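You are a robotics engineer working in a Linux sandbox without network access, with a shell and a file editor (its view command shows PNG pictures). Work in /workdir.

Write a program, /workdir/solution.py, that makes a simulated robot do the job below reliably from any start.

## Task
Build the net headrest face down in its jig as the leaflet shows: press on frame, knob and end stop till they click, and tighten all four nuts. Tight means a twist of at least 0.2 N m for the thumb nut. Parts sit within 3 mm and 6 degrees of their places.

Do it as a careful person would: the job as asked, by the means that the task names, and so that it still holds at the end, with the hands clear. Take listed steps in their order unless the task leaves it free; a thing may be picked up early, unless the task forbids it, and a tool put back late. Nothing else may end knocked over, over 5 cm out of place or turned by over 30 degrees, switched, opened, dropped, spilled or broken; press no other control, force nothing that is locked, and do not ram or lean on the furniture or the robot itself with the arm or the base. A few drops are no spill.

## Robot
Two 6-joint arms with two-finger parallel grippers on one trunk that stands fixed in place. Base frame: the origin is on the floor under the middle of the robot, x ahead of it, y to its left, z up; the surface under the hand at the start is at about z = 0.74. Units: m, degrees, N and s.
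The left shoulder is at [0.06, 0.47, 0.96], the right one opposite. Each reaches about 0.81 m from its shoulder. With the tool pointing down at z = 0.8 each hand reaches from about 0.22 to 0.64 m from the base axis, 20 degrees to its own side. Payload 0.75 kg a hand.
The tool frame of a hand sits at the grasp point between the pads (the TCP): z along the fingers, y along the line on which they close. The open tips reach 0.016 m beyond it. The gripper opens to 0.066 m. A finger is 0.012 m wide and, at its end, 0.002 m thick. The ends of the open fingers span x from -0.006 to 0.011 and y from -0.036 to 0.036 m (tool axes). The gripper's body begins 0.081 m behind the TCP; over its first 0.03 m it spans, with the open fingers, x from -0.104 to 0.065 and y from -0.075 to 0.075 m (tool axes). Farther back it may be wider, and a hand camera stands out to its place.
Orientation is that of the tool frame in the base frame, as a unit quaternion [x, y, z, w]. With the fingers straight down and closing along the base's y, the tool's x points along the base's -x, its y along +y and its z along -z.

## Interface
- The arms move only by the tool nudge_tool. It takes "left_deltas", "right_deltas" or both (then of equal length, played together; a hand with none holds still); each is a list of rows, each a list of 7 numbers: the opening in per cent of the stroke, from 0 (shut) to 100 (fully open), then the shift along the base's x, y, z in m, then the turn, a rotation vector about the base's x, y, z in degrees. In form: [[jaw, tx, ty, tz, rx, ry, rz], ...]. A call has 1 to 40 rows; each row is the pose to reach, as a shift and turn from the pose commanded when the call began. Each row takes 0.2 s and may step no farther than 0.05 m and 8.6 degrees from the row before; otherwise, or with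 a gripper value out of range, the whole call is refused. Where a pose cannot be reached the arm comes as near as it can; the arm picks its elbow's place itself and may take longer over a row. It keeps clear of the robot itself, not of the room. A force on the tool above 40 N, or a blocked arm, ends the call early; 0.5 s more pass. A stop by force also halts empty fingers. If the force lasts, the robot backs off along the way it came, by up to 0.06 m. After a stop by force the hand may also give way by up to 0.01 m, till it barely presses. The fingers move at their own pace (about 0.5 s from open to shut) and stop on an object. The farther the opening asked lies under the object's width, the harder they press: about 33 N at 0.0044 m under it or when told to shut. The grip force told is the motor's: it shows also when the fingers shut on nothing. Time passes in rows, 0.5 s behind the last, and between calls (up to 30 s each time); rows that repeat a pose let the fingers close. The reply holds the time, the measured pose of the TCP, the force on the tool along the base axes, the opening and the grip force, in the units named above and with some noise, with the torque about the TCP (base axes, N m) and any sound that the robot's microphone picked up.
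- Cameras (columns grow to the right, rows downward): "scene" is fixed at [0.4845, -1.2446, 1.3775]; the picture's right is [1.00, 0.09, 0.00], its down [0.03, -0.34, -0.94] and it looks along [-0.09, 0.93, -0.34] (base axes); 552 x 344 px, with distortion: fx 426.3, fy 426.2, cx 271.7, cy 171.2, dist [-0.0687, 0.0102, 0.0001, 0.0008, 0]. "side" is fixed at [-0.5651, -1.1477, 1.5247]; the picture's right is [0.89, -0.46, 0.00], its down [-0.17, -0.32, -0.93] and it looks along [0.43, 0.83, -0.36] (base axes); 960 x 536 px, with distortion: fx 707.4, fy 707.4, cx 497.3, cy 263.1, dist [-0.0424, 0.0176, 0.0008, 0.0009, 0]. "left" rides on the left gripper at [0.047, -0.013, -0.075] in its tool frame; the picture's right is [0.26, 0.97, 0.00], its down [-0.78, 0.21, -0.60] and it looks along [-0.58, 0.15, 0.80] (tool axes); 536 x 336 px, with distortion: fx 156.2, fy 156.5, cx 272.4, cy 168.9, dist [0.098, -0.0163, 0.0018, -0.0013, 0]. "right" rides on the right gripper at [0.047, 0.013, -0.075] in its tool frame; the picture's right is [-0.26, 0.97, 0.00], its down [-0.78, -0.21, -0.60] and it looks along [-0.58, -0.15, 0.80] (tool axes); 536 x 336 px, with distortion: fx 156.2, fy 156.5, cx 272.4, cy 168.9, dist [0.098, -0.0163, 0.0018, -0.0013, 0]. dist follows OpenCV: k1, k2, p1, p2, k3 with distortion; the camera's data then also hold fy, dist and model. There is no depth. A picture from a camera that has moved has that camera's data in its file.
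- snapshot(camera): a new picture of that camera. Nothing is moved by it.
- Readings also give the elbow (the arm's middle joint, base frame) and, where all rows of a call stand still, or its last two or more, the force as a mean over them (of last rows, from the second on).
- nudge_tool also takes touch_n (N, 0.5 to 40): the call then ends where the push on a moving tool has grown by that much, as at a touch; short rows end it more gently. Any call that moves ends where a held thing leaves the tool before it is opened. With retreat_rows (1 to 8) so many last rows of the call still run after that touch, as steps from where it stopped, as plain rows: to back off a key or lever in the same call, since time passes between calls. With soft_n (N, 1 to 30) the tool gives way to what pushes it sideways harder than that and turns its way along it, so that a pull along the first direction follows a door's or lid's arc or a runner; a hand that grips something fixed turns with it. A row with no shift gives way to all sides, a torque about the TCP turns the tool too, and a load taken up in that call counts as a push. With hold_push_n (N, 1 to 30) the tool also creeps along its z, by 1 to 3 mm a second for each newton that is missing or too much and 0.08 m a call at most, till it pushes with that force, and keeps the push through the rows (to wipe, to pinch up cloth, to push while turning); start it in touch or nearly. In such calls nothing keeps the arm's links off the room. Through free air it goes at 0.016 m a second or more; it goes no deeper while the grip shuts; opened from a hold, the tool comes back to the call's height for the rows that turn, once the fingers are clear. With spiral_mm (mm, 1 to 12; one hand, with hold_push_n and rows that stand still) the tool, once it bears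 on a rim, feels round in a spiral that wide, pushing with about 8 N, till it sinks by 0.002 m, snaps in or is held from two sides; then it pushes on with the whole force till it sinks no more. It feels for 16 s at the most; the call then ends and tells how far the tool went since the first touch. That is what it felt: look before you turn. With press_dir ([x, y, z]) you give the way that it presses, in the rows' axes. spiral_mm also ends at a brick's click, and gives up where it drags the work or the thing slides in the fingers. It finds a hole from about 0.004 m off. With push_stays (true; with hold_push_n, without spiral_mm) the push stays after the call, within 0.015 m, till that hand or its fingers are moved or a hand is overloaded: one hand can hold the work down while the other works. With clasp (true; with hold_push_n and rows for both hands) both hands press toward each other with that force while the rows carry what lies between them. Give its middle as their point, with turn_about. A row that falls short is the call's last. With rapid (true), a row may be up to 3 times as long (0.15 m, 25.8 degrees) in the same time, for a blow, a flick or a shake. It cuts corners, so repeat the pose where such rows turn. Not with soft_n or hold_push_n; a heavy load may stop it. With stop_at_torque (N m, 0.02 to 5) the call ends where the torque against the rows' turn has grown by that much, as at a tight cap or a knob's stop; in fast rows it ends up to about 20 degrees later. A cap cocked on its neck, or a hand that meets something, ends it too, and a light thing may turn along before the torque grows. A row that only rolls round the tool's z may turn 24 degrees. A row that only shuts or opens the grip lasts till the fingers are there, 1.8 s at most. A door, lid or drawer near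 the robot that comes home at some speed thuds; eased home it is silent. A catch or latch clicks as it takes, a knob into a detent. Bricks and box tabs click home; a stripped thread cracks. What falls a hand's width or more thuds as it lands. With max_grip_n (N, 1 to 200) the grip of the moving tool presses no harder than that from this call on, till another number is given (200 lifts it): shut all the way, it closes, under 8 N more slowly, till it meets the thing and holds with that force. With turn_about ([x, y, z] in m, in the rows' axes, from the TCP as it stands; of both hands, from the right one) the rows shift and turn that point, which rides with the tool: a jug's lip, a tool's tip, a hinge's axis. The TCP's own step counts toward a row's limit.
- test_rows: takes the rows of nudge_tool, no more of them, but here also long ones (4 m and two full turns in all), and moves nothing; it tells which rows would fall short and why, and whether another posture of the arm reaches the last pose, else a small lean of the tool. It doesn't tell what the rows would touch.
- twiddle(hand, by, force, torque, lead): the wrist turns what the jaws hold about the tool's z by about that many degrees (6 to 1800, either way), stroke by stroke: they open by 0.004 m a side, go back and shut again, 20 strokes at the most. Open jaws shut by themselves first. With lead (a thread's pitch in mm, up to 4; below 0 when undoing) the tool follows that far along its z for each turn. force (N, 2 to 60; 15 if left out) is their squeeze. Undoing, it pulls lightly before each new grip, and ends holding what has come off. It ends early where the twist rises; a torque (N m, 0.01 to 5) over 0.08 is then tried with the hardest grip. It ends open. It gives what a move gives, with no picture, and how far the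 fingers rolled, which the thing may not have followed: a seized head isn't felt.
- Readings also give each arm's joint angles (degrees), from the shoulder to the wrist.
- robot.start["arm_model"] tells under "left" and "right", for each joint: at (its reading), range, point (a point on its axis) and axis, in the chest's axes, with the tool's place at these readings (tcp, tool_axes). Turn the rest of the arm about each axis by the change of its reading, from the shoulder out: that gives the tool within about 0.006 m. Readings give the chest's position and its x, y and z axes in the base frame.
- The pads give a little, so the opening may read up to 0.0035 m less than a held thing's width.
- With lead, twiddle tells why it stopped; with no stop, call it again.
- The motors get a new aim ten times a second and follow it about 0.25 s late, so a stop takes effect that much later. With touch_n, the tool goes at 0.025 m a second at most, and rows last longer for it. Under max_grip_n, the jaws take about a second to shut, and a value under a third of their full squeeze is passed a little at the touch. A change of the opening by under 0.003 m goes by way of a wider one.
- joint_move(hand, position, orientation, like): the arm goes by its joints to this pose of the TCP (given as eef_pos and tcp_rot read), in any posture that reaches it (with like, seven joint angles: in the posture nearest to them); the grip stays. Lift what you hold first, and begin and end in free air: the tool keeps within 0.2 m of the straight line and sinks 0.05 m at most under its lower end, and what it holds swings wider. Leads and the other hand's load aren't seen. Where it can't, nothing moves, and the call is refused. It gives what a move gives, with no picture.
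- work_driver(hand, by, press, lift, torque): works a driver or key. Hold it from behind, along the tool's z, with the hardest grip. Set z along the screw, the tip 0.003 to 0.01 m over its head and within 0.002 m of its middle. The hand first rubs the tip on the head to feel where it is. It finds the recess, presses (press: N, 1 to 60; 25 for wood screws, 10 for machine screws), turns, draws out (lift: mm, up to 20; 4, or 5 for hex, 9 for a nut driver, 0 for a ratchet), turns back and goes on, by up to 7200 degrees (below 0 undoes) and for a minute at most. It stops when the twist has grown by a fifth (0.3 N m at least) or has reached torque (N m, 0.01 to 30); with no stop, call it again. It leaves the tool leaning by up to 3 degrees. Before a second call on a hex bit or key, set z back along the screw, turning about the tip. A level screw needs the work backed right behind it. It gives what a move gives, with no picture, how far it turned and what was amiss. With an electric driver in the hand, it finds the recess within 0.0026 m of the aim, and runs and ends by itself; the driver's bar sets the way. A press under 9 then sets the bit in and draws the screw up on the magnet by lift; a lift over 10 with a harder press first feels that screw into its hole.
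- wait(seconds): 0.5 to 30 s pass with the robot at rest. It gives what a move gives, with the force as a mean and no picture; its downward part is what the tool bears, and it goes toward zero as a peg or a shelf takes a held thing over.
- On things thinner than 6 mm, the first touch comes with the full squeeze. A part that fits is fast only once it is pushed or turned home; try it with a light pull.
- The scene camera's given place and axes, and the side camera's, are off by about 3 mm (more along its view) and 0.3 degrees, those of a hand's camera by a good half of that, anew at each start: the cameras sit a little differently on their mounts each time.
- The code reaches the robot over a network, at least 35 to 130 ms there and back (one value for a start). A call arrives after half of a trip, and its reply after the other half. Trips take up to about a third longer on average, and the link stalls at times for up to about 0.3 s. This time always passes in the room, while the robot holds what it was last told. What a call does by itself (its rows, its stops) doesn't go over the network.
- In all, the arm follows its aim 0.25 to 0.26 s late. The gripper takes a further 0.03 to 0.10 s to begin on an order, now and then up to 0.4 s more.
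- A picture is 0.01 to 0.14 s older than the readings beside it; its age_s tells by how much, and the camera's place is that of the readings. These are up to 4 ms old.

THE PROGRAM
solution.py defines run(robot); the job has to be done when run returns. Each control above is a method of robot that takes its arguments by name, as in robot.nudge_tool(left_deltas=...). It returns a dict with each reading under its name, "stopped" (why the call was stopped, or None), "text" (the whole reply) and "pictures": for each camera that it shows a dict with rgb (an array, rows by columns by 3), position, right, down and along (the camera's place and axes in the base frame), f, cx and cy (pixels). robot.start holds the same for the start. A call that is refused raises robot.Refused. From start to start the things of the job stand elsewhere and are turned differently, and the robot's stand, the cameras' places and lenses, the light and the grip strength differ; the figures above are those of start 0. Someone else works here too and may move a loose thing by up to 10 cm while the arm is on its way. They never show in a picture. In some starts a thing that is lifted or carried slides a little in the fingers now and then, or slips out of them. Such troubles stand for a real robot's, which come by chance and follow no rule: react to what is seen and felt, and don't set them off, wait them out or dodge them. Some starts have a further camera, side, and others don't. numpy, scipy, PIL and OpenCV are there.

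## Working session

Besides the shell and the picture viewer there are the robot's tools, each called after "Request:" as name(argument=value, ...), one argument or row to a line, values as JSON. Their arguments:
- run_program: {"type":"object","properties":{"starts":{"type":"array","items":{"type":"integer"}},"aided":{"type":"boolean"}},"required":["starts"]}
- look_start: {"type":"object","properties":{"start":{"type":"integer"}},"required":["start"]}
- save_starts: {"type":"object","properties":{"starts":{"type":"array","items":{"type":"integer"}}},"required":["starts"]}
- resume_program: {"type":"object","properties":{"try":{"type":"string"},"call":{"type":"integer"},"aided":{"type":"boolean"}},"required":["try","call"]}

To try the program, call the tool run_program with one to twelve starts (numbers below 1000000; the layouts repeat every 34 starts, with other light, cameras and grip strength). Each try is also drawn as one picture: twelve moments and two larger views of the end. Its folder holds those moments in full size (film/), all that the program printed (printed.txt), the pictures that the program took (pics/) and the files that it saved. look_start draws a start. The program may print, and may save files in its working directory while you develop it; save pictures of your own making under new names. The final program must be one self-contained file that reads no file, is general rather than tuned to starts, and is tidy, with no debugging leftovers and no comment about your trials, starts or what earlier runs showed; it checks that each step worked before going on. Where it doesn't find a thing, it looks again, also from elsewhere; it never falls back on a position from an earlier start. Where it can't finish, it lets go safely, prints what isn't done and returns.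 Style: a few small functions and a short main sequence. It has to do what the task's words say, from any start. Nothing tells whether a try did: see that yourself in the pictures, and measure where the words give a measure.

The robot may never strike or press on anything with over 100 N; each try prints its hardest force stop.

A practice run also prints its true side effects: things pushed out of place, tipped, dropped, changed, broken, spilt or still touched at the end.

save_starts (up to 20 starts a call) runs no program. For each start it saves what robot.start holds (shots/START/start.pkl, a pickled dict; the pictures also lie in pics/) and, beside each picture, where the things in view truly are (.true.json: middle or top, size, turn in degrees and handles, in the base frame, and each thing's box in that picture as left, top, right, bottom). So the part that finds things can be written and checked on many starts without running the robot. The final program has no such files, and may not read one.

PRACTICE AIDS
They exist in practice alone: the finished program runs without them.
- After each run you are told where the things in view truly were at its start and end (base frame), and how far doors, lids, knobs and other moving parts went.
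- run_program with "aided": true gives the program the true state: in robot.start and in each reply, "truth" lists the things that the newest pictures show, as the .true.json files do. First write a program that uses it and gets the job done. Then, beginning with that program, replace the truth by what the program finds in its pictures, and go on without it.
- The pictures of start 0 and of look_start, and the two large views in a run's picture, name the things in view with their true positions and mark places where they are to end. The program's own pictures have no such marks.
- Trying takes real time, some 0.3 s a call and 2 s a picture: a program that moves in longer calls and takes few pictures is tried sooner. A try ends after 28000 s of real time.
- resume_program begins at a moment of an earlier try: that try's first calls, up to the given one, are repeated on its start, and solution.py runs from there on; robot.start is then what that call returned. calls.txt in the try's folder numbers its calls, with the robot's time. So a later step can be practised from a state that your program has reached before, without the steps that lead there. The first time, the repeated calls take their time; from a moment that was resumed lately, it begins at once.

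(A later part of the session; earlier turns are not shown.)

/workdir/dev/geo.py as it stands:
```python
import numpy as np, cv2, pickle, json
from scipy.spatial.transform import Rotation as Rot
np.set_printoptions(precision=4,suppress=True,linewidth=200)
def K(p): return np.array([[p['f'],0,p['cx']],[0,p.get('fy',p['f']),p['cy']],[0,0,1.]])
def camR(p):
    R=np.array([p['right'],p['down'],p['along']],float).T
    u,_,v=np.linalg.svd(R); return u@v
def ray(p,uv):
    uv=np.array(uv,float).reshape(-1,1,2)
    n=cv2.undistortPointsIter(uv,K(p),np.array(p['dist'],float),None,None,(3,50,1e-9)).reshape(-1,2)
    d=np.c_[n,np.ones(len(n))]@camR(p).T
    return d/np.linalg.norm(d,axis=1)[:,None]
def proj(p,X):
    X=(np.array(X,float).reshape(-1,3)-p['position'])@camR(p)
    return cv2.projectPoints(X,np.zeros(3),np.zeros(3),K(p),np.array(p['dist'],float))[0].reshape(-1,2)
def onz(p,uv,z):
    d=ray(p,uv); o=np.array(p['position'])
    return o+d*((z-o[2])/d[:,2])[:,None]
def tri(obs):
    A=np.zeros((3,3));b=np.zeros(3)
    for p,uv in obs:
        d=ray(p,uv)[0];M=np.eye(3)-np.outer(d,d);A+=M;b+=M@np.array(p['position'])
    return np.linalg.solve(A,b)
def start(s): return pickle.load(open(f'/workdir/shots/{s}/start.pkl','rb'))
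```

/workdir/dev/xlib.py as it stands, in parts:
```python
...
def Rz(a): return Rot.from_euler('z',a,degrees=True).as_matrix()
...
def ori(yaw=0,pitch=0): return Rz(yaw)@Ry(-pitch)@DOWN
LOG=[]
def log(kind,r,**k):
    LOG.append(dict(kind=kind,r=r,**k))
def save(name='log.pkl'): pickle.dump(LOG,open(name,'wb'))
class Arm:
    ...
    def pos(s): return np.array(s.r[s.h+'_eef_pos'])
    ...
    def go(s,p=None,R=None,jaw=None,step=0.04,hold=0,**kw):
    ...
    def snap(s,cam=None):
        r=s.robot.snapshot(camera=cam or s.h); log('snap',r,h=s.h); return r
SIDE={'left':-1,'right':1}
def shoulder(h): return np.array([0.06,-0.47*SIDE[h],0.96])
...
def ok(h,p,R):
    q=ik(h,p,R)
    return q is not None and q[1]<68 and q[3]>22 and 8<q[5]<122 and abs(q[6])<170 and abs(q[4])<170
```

View /workdir/dev/m.png

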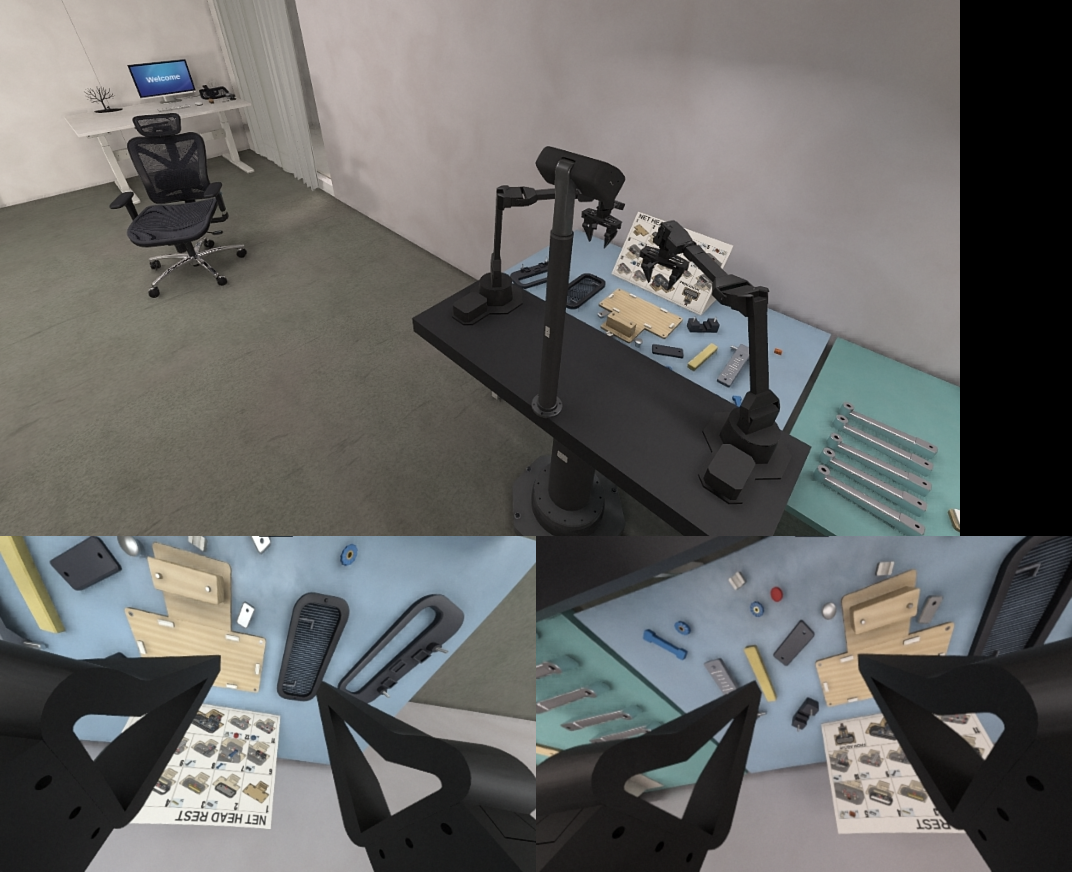

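```bash
cd /workdir/dev; python3 - <<'E'
from geo import *
P=start(16)['pictures']
print(tri([(P['side'],(638,210)),(P['left'],(270,293))]),tri([(P['side'],(612,276)),(P['left'],(280,180))]))
print(tri([(P['side'],(733,244)),(P['right'],(301,297))]),tri([(P['side'],(704,313)),(P['right'],(286,190))]))
print(onz(P['side'],[(612,276),(704,313)],0.741))
E
```

```text
[0.8975 0.3596 0.9514] [0.697  0.3427 0.6678]
[ 0.8313 -0.1104  0.9681] [ 0.6503 -0.1139  0.72  ]
[[ 0.6123  0.2829  0.741 ]
 [ 0.6461 -0.1259  0.741 ]]
```

```bash
cd /workdir/dev; cat > x2.py <<'E'
def run(robot):
    log('start',robot.start)
    A=Arm(robot,'right');L=Arm(robot,'left')
    A.go([0.35,-0.35,1.0],ori(0,0))
    o=np.array([0.629,0.078,0.74]); up=np.array([0.12,0.01,0.24]); side=np.array([-0.08,1,0]); n=np.array([-0.89,-0.08,0.44])
    for arm,yy,yaw in ((L,[0.2,0.16,0.12,0.08,0.04,0,-0.04],-10),(A,[-0.2,-0.16,-0.12,-0.08],15)):
        arm.go([0.5,0.078+yy[0],0.95],ori(yaw,45))
        for k,v in enumerate((0.85,0.6,0.33)):
            for y in (yy if k%2==0 else yy[::-1]):
                done=False
                for d in np.arange(0.025,0.2,0.01):
                    for pt in ((50,60,70,80) if k<2 else (45,50,55)):
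                        p=o+up*v+side*y+n*d
                        if not done and ok(arm.h,p,ori(yaw,pt)):
                            r=arm.go(p,ori(yaw,pt)); arm.snap(); done=True
                            print(v,y,d,pt,arm.pos()-p,'reach' in r['text'])
        arm.go([0.35,-0.35*SIDE[arm.h],1.0],ori(0,0))
    save()
E
cat xlib.py x2.py > ../solution.py
```

```text
(no output)
```

Request:
run_program(
  starts=[16],
)

```text
start 16: the program ran to its end; ended at 50 s after 71 calls; force stops 0; side effects: none; picture: runs/005_start16/film.png
truly, at the start (base frame, m): net panel middle [0.43, 0.328, 0.751], turned 1.0 degrees; neck cushion middle [0.402, -0.224, 0.751], turned 174.0 degrees; tilt pawl middle [0.623, -0.411, 0.747], turned -80.0 degrees; collar saddle middle [0.56, -0.154, 0.77], turned -47.0 degrees; lift pawl middle [0.275, -0.4, 0.746], turned -56.0 degrees; headrest post middle [0.433, -0.325, 0.752], turned -90.0 degrees; collar cover middle [0.348, -0.117, 0.746], turned -60.0 degrees; pivot liner middle [0.214, -0.174, 0.748], turned -168.0 degrees; pivot clamp middle [0.365, 0.167, 0.746], turned 160.0 degrees; pivot liner middle [0.273, 0.082, 0.748], turned 165.0 degrees; pivot clamp middle [0.244, 0.181, 0.746], turned 43.0 degrees; headrest frame middle [0.404, 0.533, 0.769], turned 162.0 degrees; coat knob middle [0.303, -0.023, 0.754], turned -7.0 degrees; end stop middle [0.251, -0.114, 0.747], turned 75.0 degrees; thumb nut middle [0.262, -0.162, 0.747], turned -111.0 degrees; thumb nut middle [0.243, 0.341, 0.747], turned -6.0 degrees
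truly, at the end (base frame, m): net panel middle [0.43, 0.328, 0.751], turned 1.0 degrees; neck cushion middle [0.402, -0.224, 0.751], turned 174.0 degrees; tilt pawl middle [0.623, -0.411, 0.747], turned -80.0 degrees; collar saddle middle [0.56, -0.154, 0.77], turned -47.0 degrees; lift pawl middle [0.275, -0.4, 0.746], turned -56.0 degrees; headrest post middle [0.433, -0.325, 0.752], turned -90.0 degrees; collar cover middle [0.348, -0.117, 0.746], turned -60.0 degrees; pivot clamp middle [0.365, 0.167, 0.746], turned 160.0 degrees; pivot liner middle [0.273, 0.082, 0.748], turned 165.0 degrees; headrest frame middle [0.404, 0.533, 0.769], turned 162.0 degrees; coat knob middle [0.303, -0.023, 0.754], turned -7.0 degrees
0.85 0.2 0.025 50 [-0.0032 -0.0003 -0.0067] False
0.85 0.16 0.025 50 [-0.0027 -0.0018 -0.0063] False
0.85 0.12 0.025 50 [-0.0033 -0.0035 -0.007 ] False
0.85 0.08 0.025 50 [-0.0024 -0.0015 -0.0068] False
0.85 0.04 0.025 50 [-0.0009 -0.0009 -0.0038] False
0.85 0 0.025 70 [ 0.      0.0011 -0.0047] False
0.85 -0.04 0.035 80 [-0.0014 -0.0012 -0.0084] False
0.6 -0.04 0.025 70 [ 0.0013  0.0018 -0.003 ] False
0.6 0 0.025 50 [-0.0026  0.0044 -0.0328] False
0.6 0.04 0.025 50 [-0.002   0.0035 -0.0251] False
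0.6 0.08 0.025 50 [-0.0021  0.0025 -0.0229] False
0.6 0.12 0.025 50 [-0.0015  0.0037 -0.0219] False
0.6 0.16 0.025 50 [-0.0015  0.0028 -0.0194] False
0.6 0.2 0.025 50 [-0.0027  0.0029 -0.018 ] False
0.33 0.2 0.025 45 [-0.001   0.0027  0.0011] False
0.33 0.16 0.025 45 [-0.0055  0.0014 -0.0034] False
0.33 0.12 0.025 45 [-0.0037  0.0014 -0.0032] False
0.33 0.08 0.025 45 [-0.0043  0.0013 -0.0038] False
0.33 0.04 0.025 45 [-0.0048  0.0026 -0.0043] False
0.33 0 0.025 45 [-0.0046  0.0015 -0.0047] False
0.33 -0.04 0.025 55 [-0.0061  0.0004 -0.0066] False
0.85 -0.2 0.025 60 [-0.0007 -0.0039 -0.0059] False
0.85 -0.16 0.025 70 [-0.0027  0.0007 -0.0066] False
0.85 -0.12 0.035 80 [-0.004   0.0009 -0.0065] False
0.85 -0.08 0.07500000000000001 80 [-0.005   0.0043 -0.0256] False
0.6 -0.08 0.05500000000000001 70 [-0.0002 -0.004  -0.0028] False
0.6 -0.12 0.025 70 [ 0.0001 -0.0073 -0.0068] False
0.6 -0.16 0.025 50 [-0.002  -0.0034 -0.0031] False
0.6 -0.2 0.025 50 [-0.0038 -0.0046 -0.0242] False
0.33 -0.2 0.025 45 [-0.0053 -0.0037 -0.0182] False
0.33 -0.16 0.025 45 [-0.0052 -0.001  -0.0035] False
0.33 -0.12 0.025 50 [-0.0056 -0.0006 -0.0042] False
0.33 -0.08 0.05500000000000001 55 [-0.0089 -0.0002 -0.0232] False
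```

```bash
cd /workdir/dev; cat >> geo.py <<'E'
def load(run,name='log.pkl'):
    import glob
    return pickle.load(open(sorted(glob.glob(f'/workdir/runs/{run:03d}_*/{name}'))[0],'rb'))
def snaps(L): return [next(iter(l['r']['pictures'].values())) for l in L if l['kind']=='snap']
def sheet(ims,n,name='m.png',label=True):
    ims=[np.ascontiguousarray(i).copy() for i in ims]
    H=max(i.shape[0] for i in ims);W=max(i.shape[1] for i in ims)
    ims=[cv2.copyMakeBorder(i,0,H-i.shape[0],0,W-i.shape[1],0) for i in ims]
    if label is not False:
        for k,i in enumerate(ims): cv2.putText(i,str(k) if label is True else str(label[k]),(3,16),0,0.55,(255,0,255),1)
    while len(ims)%n: ims.append(ims[0]*0)
    cv2.imwrite('/workdir/dev/'+name,np.vstack([np.hstack(ims[i:i+n]) for i in range(0,len(ims),n)])[...,::-1])
def plane(p,o,ex,ey,w,h,res):
    u,v=np.meshgrid((np.arange(w)-w/2)*res,(np.arange(h)-h/2)*res)
    X=np.array(o)+u.reshape(-1,1)*ex+v.reshape(-1,1)*ey
    uv=proj(p,X); c=(X-p['position'])@camR(p); uv[np.hypot(c[:,0],c[:,1])>2.2*c[:,2]]=-10
    return cv2.remap(p['rgb'],uv.reshape(h,w,2).astype('f4'),None,cv2.INTER_CUBIC)
E
python3 - <<'E'
from geo import *
S=snaps(load(5))
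o=np.array([0.629,0.078,0.74]); up=np.array([0.12,0.01,0.24]); side=np.array([-0.08,1,0]);u=up/np.linalg.norm(up)
ims=[]
for k in (1,3,5,23,22,21):
    ims.append(cv2.resize(S[k]['rgb'][::-1,::-1],None,fx=1.7,fy=1.7,interpolation=cv2.INTER_CUBIC))
sheet(ims,2)
E
```

```text
(no output)
```

View /workdir/dev/m.png

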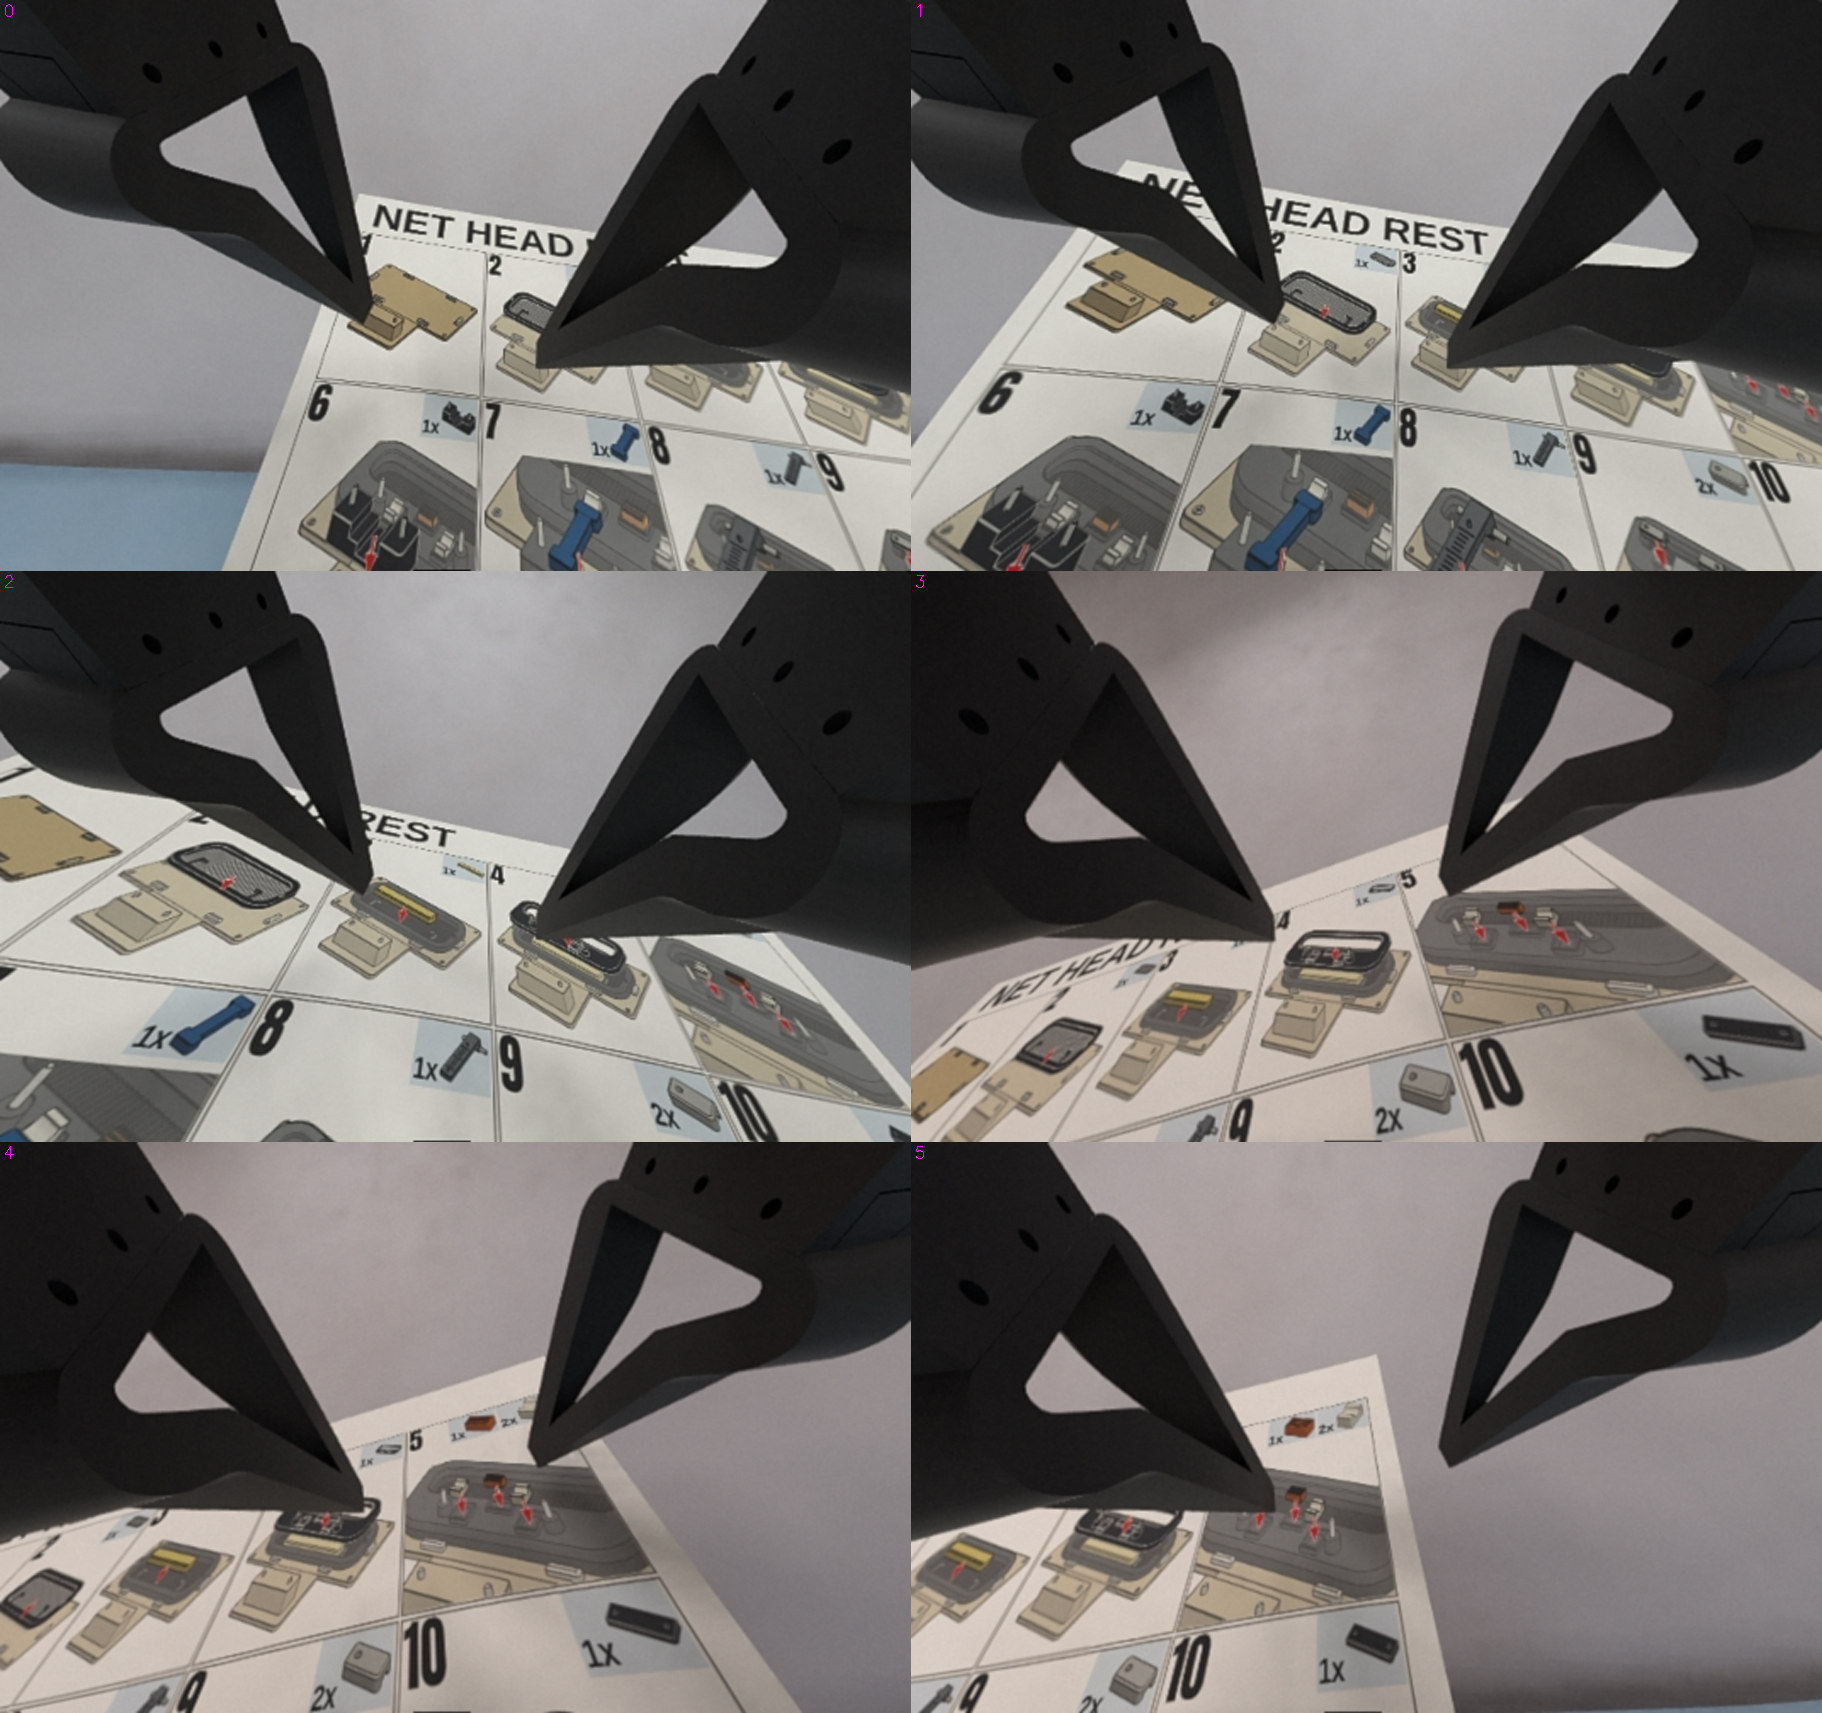

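```bash
cd /workdir/dev; cat > mosaic.py <<'E'
from geo import *
import sys
S=[];hs=[]
for r in sys.argv[1:]:
    L=load(int(r)); S+=snaps(L); hs+=[l['h'] for l in L if l['kind']=='snap']
masks={}
for h in ('left','right'):
    m=np.percentile([p['rgb'].max(2) for p,k in zip(S,hs) if k==h],90,axis=0)>75
    m=cv2.erode(m.astype('u1'),np.ones((7,7)));m[:3]=0;m[-3:]=0;m[:,:3]=0;m[:,-3:]=0;masks[h]=m
o=np.array([0.629,0.078,0.74]); up=np.array([0.13,0.01,0.24]); side=np.array([-0.08,1,0]);u=up/np.linalg.norm(up)
c=o+up*0.5+[0.01,0,0]
res=0.0004;W,H=1300,900
def maps(p,Hm,W,H,sc=1):
    x,y=np.meshgrid(np.arange(W)/sc,np.arange(H)/sc)
    q=np.c_[x.ravel(),y.ravel(),np.ones(x.size)]@Hm.T; q=q[:,:2]/q[:,2:]
    X=c+(q[:,:1]-650)*res*-side+(q[:,1:]-450)*res*-u
    cc=(X-p['position'])@camR(p); n=cc[:,:2]/np.maximum(cc[:,2:],1e-3); r2=(n*n).sum(1);k1,k2,p1,p2,_=p['dist']
    a,b=n.T; g=1+k1*r2+k2*r2*r2
    uv=np.c_[(a*g+2*p1*a*b+p2*(r2+2*a*a))*p['f']+p['cx'],(b*g+p1*(r2+2*b*b)+2*p2*a*b)*p['fy']+p['cy']]
    uv[r2>4.5]=-10
    return uv.reshape(H,W,2).astype('f4')
sift=cv2.SIFT_create(3000);F=[]
for p,h in zip(S,hs):
    m=maps(p,np.eye(3),W,H); im=cv2.remap(p['rgb'],m,None,cv2.INTER_CUBIC); mk=cv2.remap(masks[h],m,None,0)
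    k,d=sift.detectAndCompute(cv2.cvtColor(im,cv2.COLOR_RGB2GRAY),cv2.erode(mk,np.ones((9,9))))
    F.append((np.array([a.pt for a in k]),d))
n=len(S);M={};bf=cv2.BFMatcher()
for i in range(n):
  for j in range(i):
    if np.linalg.norm(S[i]['position']-S[j]['position'])>0.13 or F[i][1] is None or F[j][1] is None: continue
    g=[a for a,b in bf.knnMatch(F[i][1],F[j][1],2) if a.distance<0.75*b.distance]
    g=[x for x in g if np.linalg.norm(F[i][0][x.queryIdx]-F[j][0][x.trainIdx])<110]
    if len(g)<15: continue
    a=F[i][0][[x.queryIdx for x in g]];b=F[j][0][[x.trainIdx for x in g]]
    Hm,inl=cv2.findHomography(a,b,cv2.RANSAC,1.5)
    if inl.sum()>=15: k=np.flatnonzero(inl);k=k[::max(1,len(k)//40)];M[i,j]=(a[k],b[k])
from scipy.optimize import least_squares
from scipy.sparse import lil_matrix
N=np.array([[1/500,0,-1.3],[0,1/500,-.9],[0,0,1]])
def Hof(x): return np.linalg.inv(N)@(np.eye(3)+np.r_[x,0].reshape(3,3))@N
def ap(Hm,a): q=np.c_[a,np.ones(len(a))]@Hm.T; return q[:,:2]/q[:,2:]
def f(x):
    Hs=[Hof(v) for v in x.reshape(-1,8)]
    return np.concatenate([(ap(np.linalg.inv(Hs[j])@Hs[i],a)-b).ravel() for (i,j),(a,b) in M.items()]+[x*2])
sp=lil_matrix((len(f(np.zeros(n*8))),n*8));r=0
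for (i,j),(a,b) in M.items(): sp[r:r+2*len(a),i*8:i*8+8]=1;sp[r:r+2*len(a),j*8:j*8+8]=1;r+=2*len(a)
for k in range(n*8): sp[r+k,k]=1
x=least_squares(f,np.zeros(n*8),jac_sparsity=sp,max_nfev=25);print(np.sqrt(np.mean(x.fun**2)))
sc=2;acc=np.zeros((H*sc,W*sc,3),'f4');ws=np.zeros((H*sc,W*sc),'f4')
for p,h,v in zip(S,hs,x.x.reshape(-1,8)):
    if not v.any(): continue
    m=maps(p,np.linalg.inv(Hof(v)),W,H);
    gx=np.linalg.norm(np.gradient(m,axis=1),axis=2);gy=np.linalg.norm(np.gradient(m,axis=0),axis=2)
    mk=cv2.remap(masks[h],m,None,0); w=np.minimum(cv2.distanceTransform(mk,2,3)/25,1)**2*np.clip(np.minimum(gx,gy),0,1.6)**7
    m=cv2.resize(m,None,fx=sc,fy=sc);w=cv2.resize(w,None,fx=sc,fy=sc)
    im=cv2.remap(p['rgb'],m,None,cv2.INTER_LANCZOS4).astype('f4'); im*=230/np.percentile(im[::4,::4][w[::4,::4]>0],92,axis=0)
    acc+=im*w[...,None];ws+=w
im=acc/(ws[...,None]+1e-20); im=im+1.2*(im-cv2.GaussianBlur(im,(0,0),2.5))
cv2.imwrite('leaflet.png',np.clip(im,0,255).astype('u1')[...,::-1])
E
python3 mosaic.py 5; python3 -c "
import cv2
i=cv2.imread('/workdir/dev/leaflet.png');cv2.imwrite('/workdir/dev/m.png',cv2.resize(i[150:1750,200:2400],None,fx=0.85,fy=0.85,interpolation=cv2.INTER_AREA))"
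```

```text
0.5020224924990575
```

View /workdir/dev/m.png

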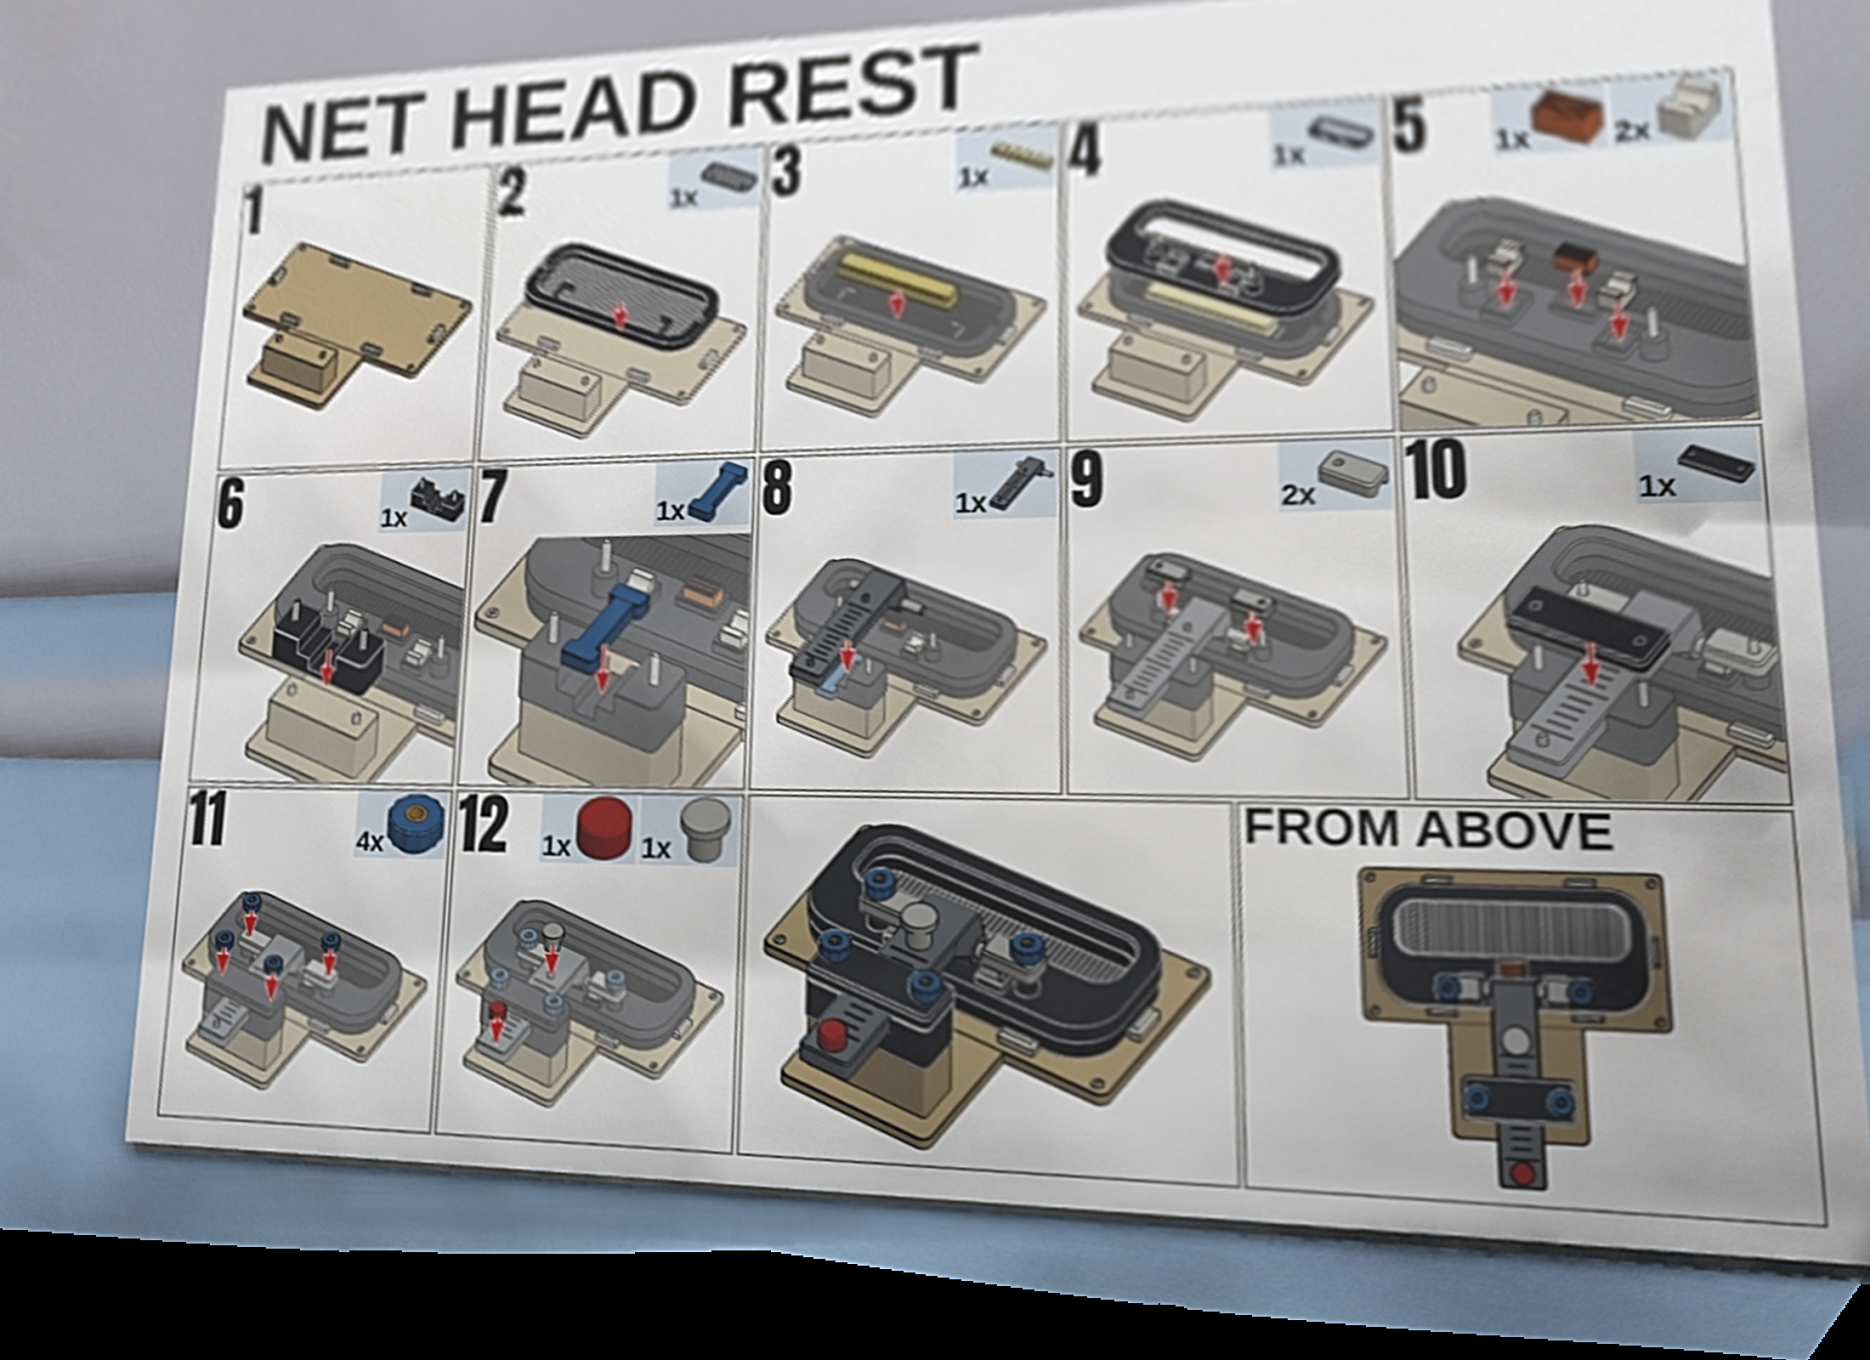

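```bash
cd /workdir/dev; cat >> xlib.py <<'E'
def settle(arm,p,R,n=2):
    p=np.array(p,float)
    arm.go(p,R)
    for i in range(n):
        e=p-arm.pos()
        if np.linalg.norm(e)<0.003 or not ok(arm.h,arm.p+e,R): break
        arm.go(arm.p+e,R)
def azim(h,p):
    d=np.array(p[:2])-shoulder(h)[:2]; return np.degrees(np.arctan2(d[1],d[0]))
E
cat > x3.py <<'E'
def run(robot):
    log('start',robot.start)
    arms={h:Arm(robot,h) for h in SIDE}
    for h,a in arms.items(): a.go([0.35,-0.4*SIDE[h],1.0],ori(0,0))
    T=robot.start['truth']+[dict(name='block',centre=[0.35,0.075,0.78],foot_top_z=[0.74,0.80],size=[0.1,.1,.1],yaw=0),dict(name='jig',centre=[0.48,0.075,0.78],foot_top_z=[0.74,0.78],size=[0.3,.1,.1],yaw=90)]
    for h,a in arms.items():
        for t in T:
            c=np.array(t['centre'])
            if (c[1]>0)!=(h=='left') or c[0]<0.245: continue
            print(t['name'],len([l for l in LOG if l['kind']=='snap']))
            top=t['foot_top_z'][1]; az=azim(h,c)
            big=max(t['size'])>0.15
            for k,dy in enumerate((-135,-45,45,135)):
                R=ori(az+dy,0)
                p=np.r_[c[:2],top+0.028]-R[:,0]*0.02
                if k==0:
                    a.go(np.r_[c[:2],0.88],ori(az,0)); a.snap()
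                    a.go(np.r_[p[:2],0.88],R)
                if c[0]<0.3 and abs(dy)>100 and 0: continue
                if not ok(h,p,R): print('skip'); continue
                settle(a,p,R); a.snap()
                if big:
                    ax=Rz(t['yaw'])[:,int(np.argmax(t['size']))]
                    for s in (-1,1):
                        if ok(h,p+ax*s*0.075,R): settle(a,p+ax*s*0.075,R); a.snap()
            a.go(np.r_[a.p[:2],0.88]); a.go(None,ori(az,0))
        a.go([0.35,-0.4*SIDE[h],1.0],ori(0,0))
    save()
E
cat xlib.py x3.py > ../solution.py
```

```text
(no output)
```

Request:
run_program(
  starts=[16],
  aided=true,
)

```text
start 16: the program ran to its end; ended at 503 s after 404 calls; force stops 4, the hardest at 48 N; side effects: none; picture: runs/006_start16/film.png
truly, at the start (base frame, m): net panel middle [0.43, 0.328, 0.751], turned 1.0 degrees; neck cushion middle [0.402, -0.224, 0.751], turned 174.0 degrees; tilt pawl middle [0.623, -0.411, 0.747], turned -80.0 degrees; collar saddle middle [0.56, -0.154, 0.77], turned -47.0 degrees; lift pawl middle [0.275, -0.4, 0.746], turned -56.0 degrees; headrest post middle [0.433, -0.325, 0.752], turned -90.0 degrees; collar cover middle [0.348, -0.117, 0.746], turned -60.0 degrees; pivot liner middle [0.214, -0.174, 0.748], turned -168.0 degrees; pivot clamp middle [0.365, 0.167, 0.746], turned 160.0 degrees; pivot liner middle [0.273, 0.082, 0.748], turned 165.0 degrees; pivot clamp middle [0.244, 0.181, 0.746], turned 43.0 degrees; headrest frame middle [0.404, 0.533, 0.769], turned 162.0 degrees; coat knob middle [0.303, -0.023, 0.754], turned -7.0 degrees; end stop middle [0.251, -0.114, 0.747], turned 75.0 degrees; thumb nut middle [0.262, -0.162, 0.747], turned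 -111.0 degrees; thumb nut middle [0.243, 0.341, 0.747], turned -6.0 degrees
truly, at the end (base frame, m): net panel middle [0.43, 0.328, 0.751], turned 1.0 degrees; neck cushion middle [0.402, -0.164, 0.754], turned -131.0 degrees; tilt pawl middle [0.623, -0.411, 0.747], turned -80.0 degrees; collar saddle middle [0.56, -0.154, 0.77], turned -47.0 degrees; lift pawl middle [0.275, -0.4, 0.746], turned -56.0 degrees; headrest post middle [0.433, -0.325, 0.752], turned -90.0 degrees; collar cover middle [0.338, -0.109, 0.746], turned -59.0 degrees; pivot clamp middle [0.365, 0.167, 0.746], turned 160.0 degrees; pivot liner middle [0.273, 0.082, 0.748], turned 165.0 degrees; pivot clamp middle [0.244, 0.181, 0.746], turned 43.0 degrees; headrest frame middle [0.404, 0.533, 0.769], turned 162.0 degrees; coat knob middle [0.276, -0.005, 0.754], turned -10.0 degrees; thumb nut middle [0.213, 0.26, 0.747], turned -165.0 degrees; thumb nut middle [0.243, 0.341, 0.747], turned -6.0 degrees; chair leg middle [0.479, -0.753, 0.759], turned 90.0 degrees; chair leg middle [0.406, -0.75, 0.759], turned 89.0 degrees
net panel 0
pivot clamp 13
STOP stopped in row 1 (left hand): the force on the tool passed its limit at 48 N (the readings are from after the stop); the commanded pose is now the measured one
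STOP stopped in row 5 (left hand): the force on the tool passed its limit at 42 N (the readings are from after the stop); the commanded pose is now the measured one
STOP stopped in row 1 (left hand): the force on the tool passed its limit at 46 N (the readings are from after the stop); the commanded pose is now the measured one
STOP stopped in row 1 (left hand): the force on the tool passed its limit at 46 N (the readings are from after the stop); the commanded pose is now the measured one
pivot liner 18
headrest frame 23
block 36
jig 41
neck cushion 50
tilt pawl 63
collar saddle 68
skip
skip
lift pawl 71
headrest post 76
collar cover 89
coat knob 94
end stop 99
thumb nut 104
```

```bash
cd /workdir/dev; python3 - <<'E'
from geo import *
L=load(6);S=snaps(L)
sheet([cv2.resize(S[k]['rgb'][:230,60:480],None,fx=1.5,fy=1.5,interpolation=cv2.INTER_CUBIC) for k in (0,1,2,4,5,9,13,14,15,23,24,27,36,37,41)],3)
for l in L:
    if l['kind']=='go':
        r=l['r'];e=np.array(r[l['h']+'_eef_pos'])-l['p']
        x=[t for t in r['text'].split('\n') if ':' not in t or t.split(':')[0] not in r]
        if x: print(r['clock'],e,r[l['h']+'_joint angles'],x[0][:200])
E
```

```text
(no output)
```

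View /workdir/dev/m.png

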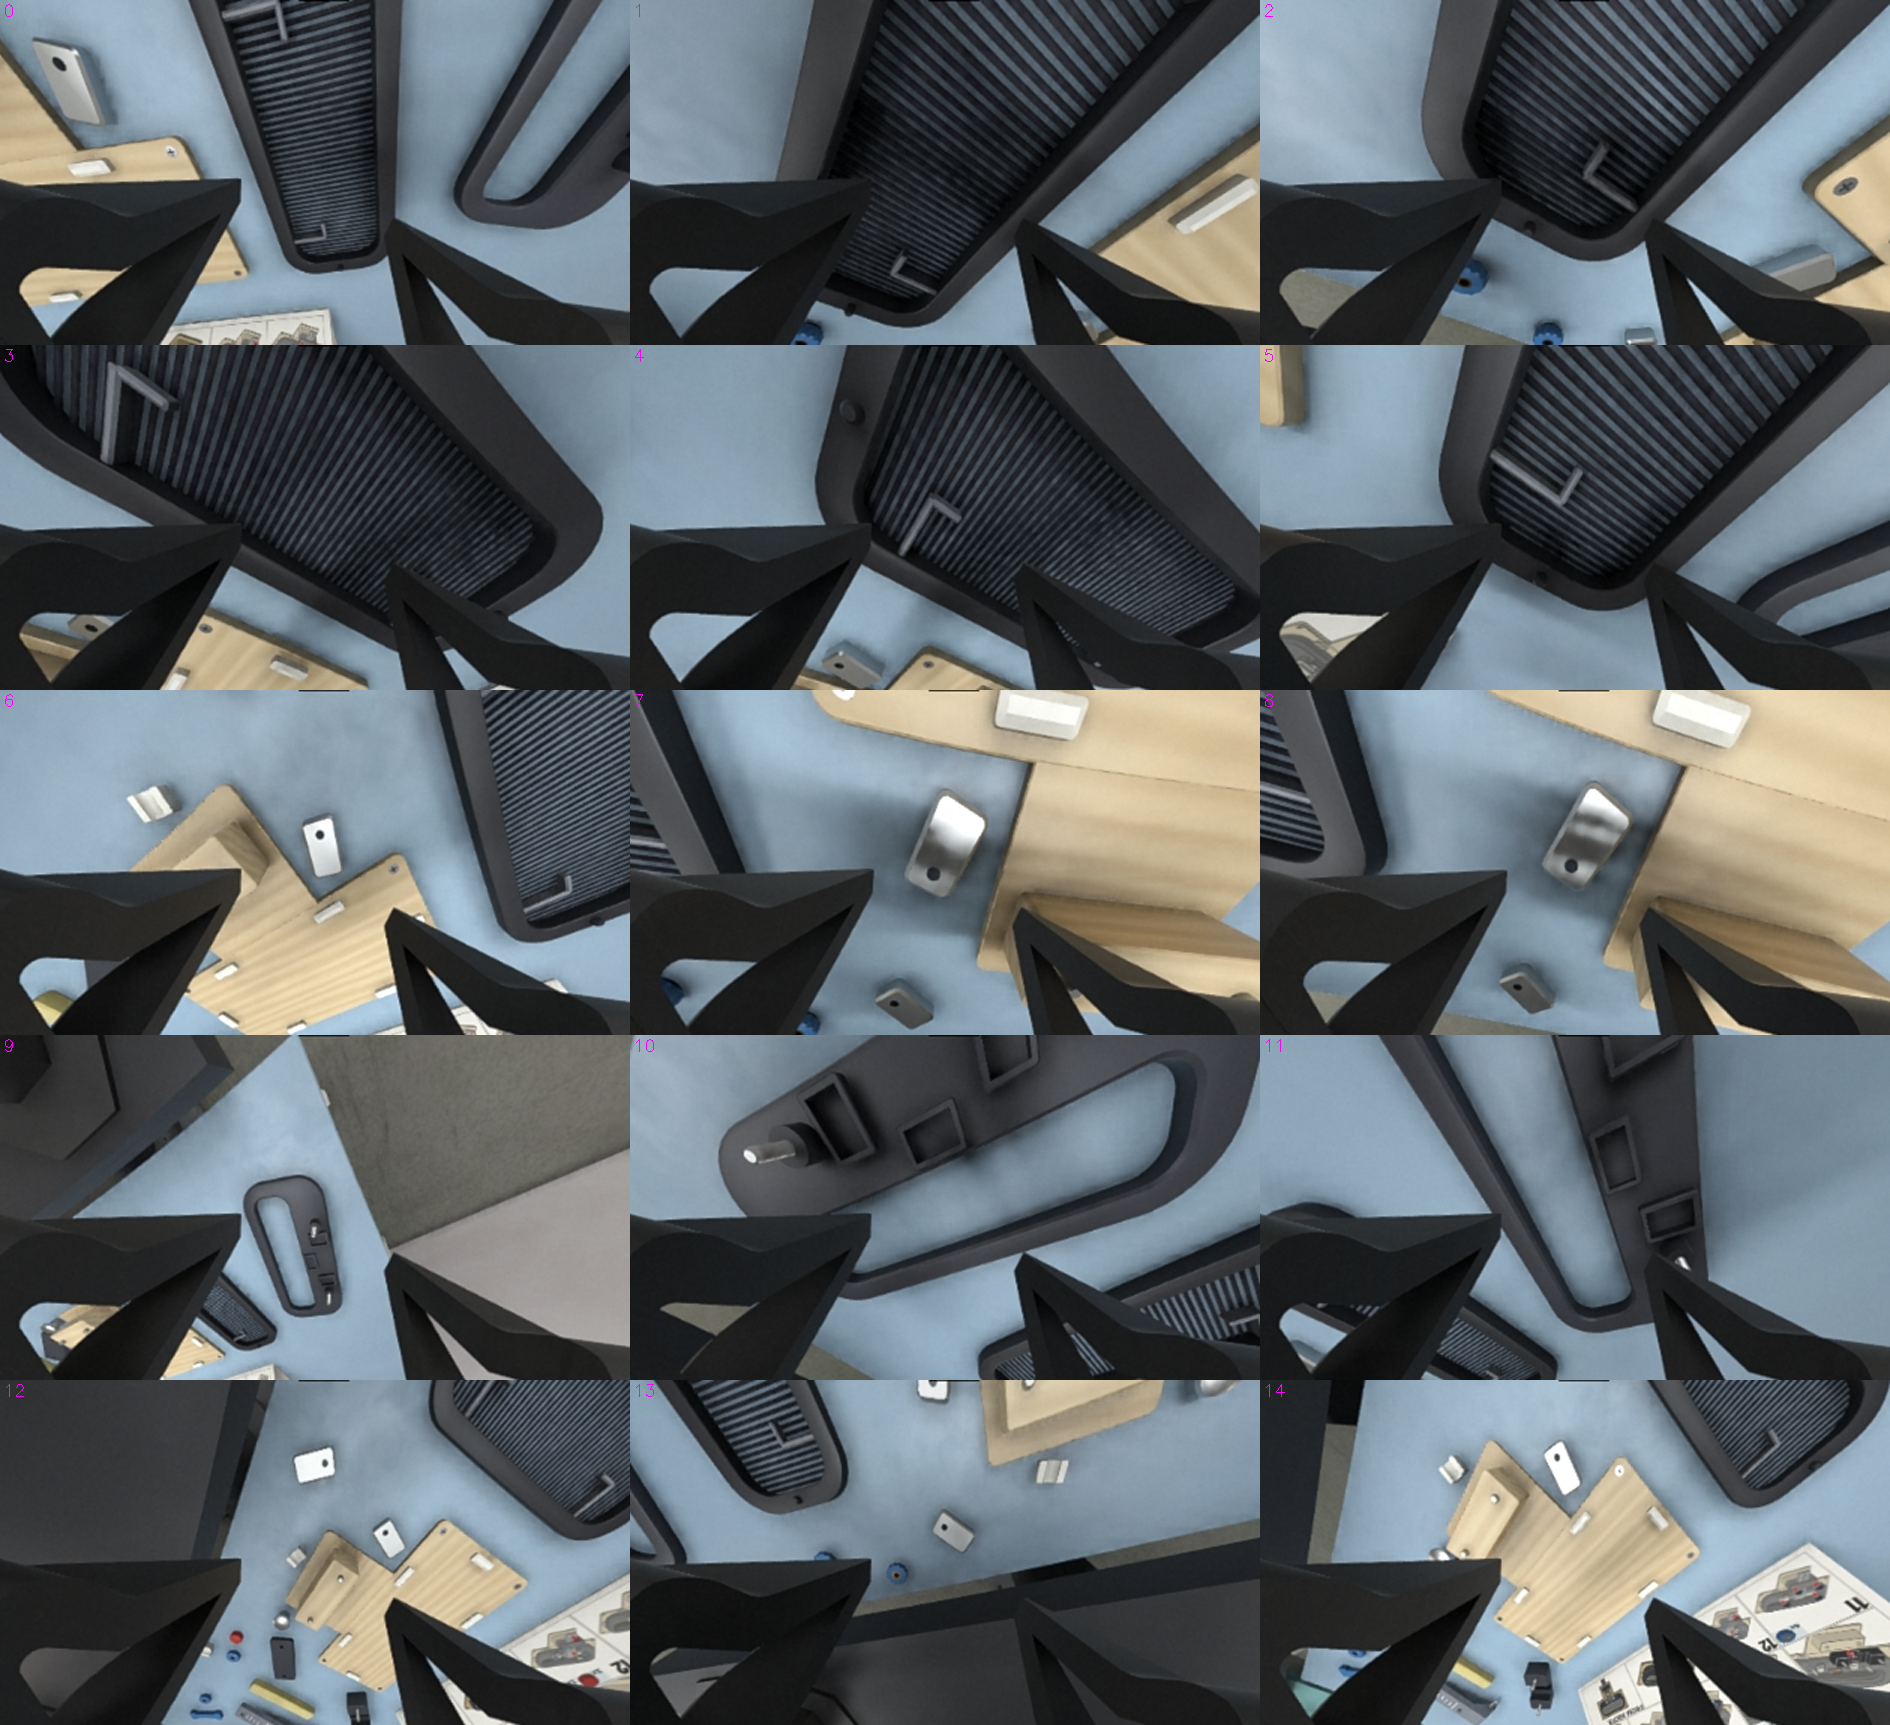

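```bash
cd /workdir/dev; python3 - <<'E'
from geo import *
L=load(6);S=snaps(L)
ks=(51,64,65,68,69,70,72,73,77,78,79,84,85,90,91,95,96,100,105,106)
sheet([cv2.resize(S[k]['rgb'][:190,150:390],None,fx=2,fy=2,interpolation=cv2.INTER_CUBIC) for k in ks],4,label=ks)
E
```

```text
(no output)
```

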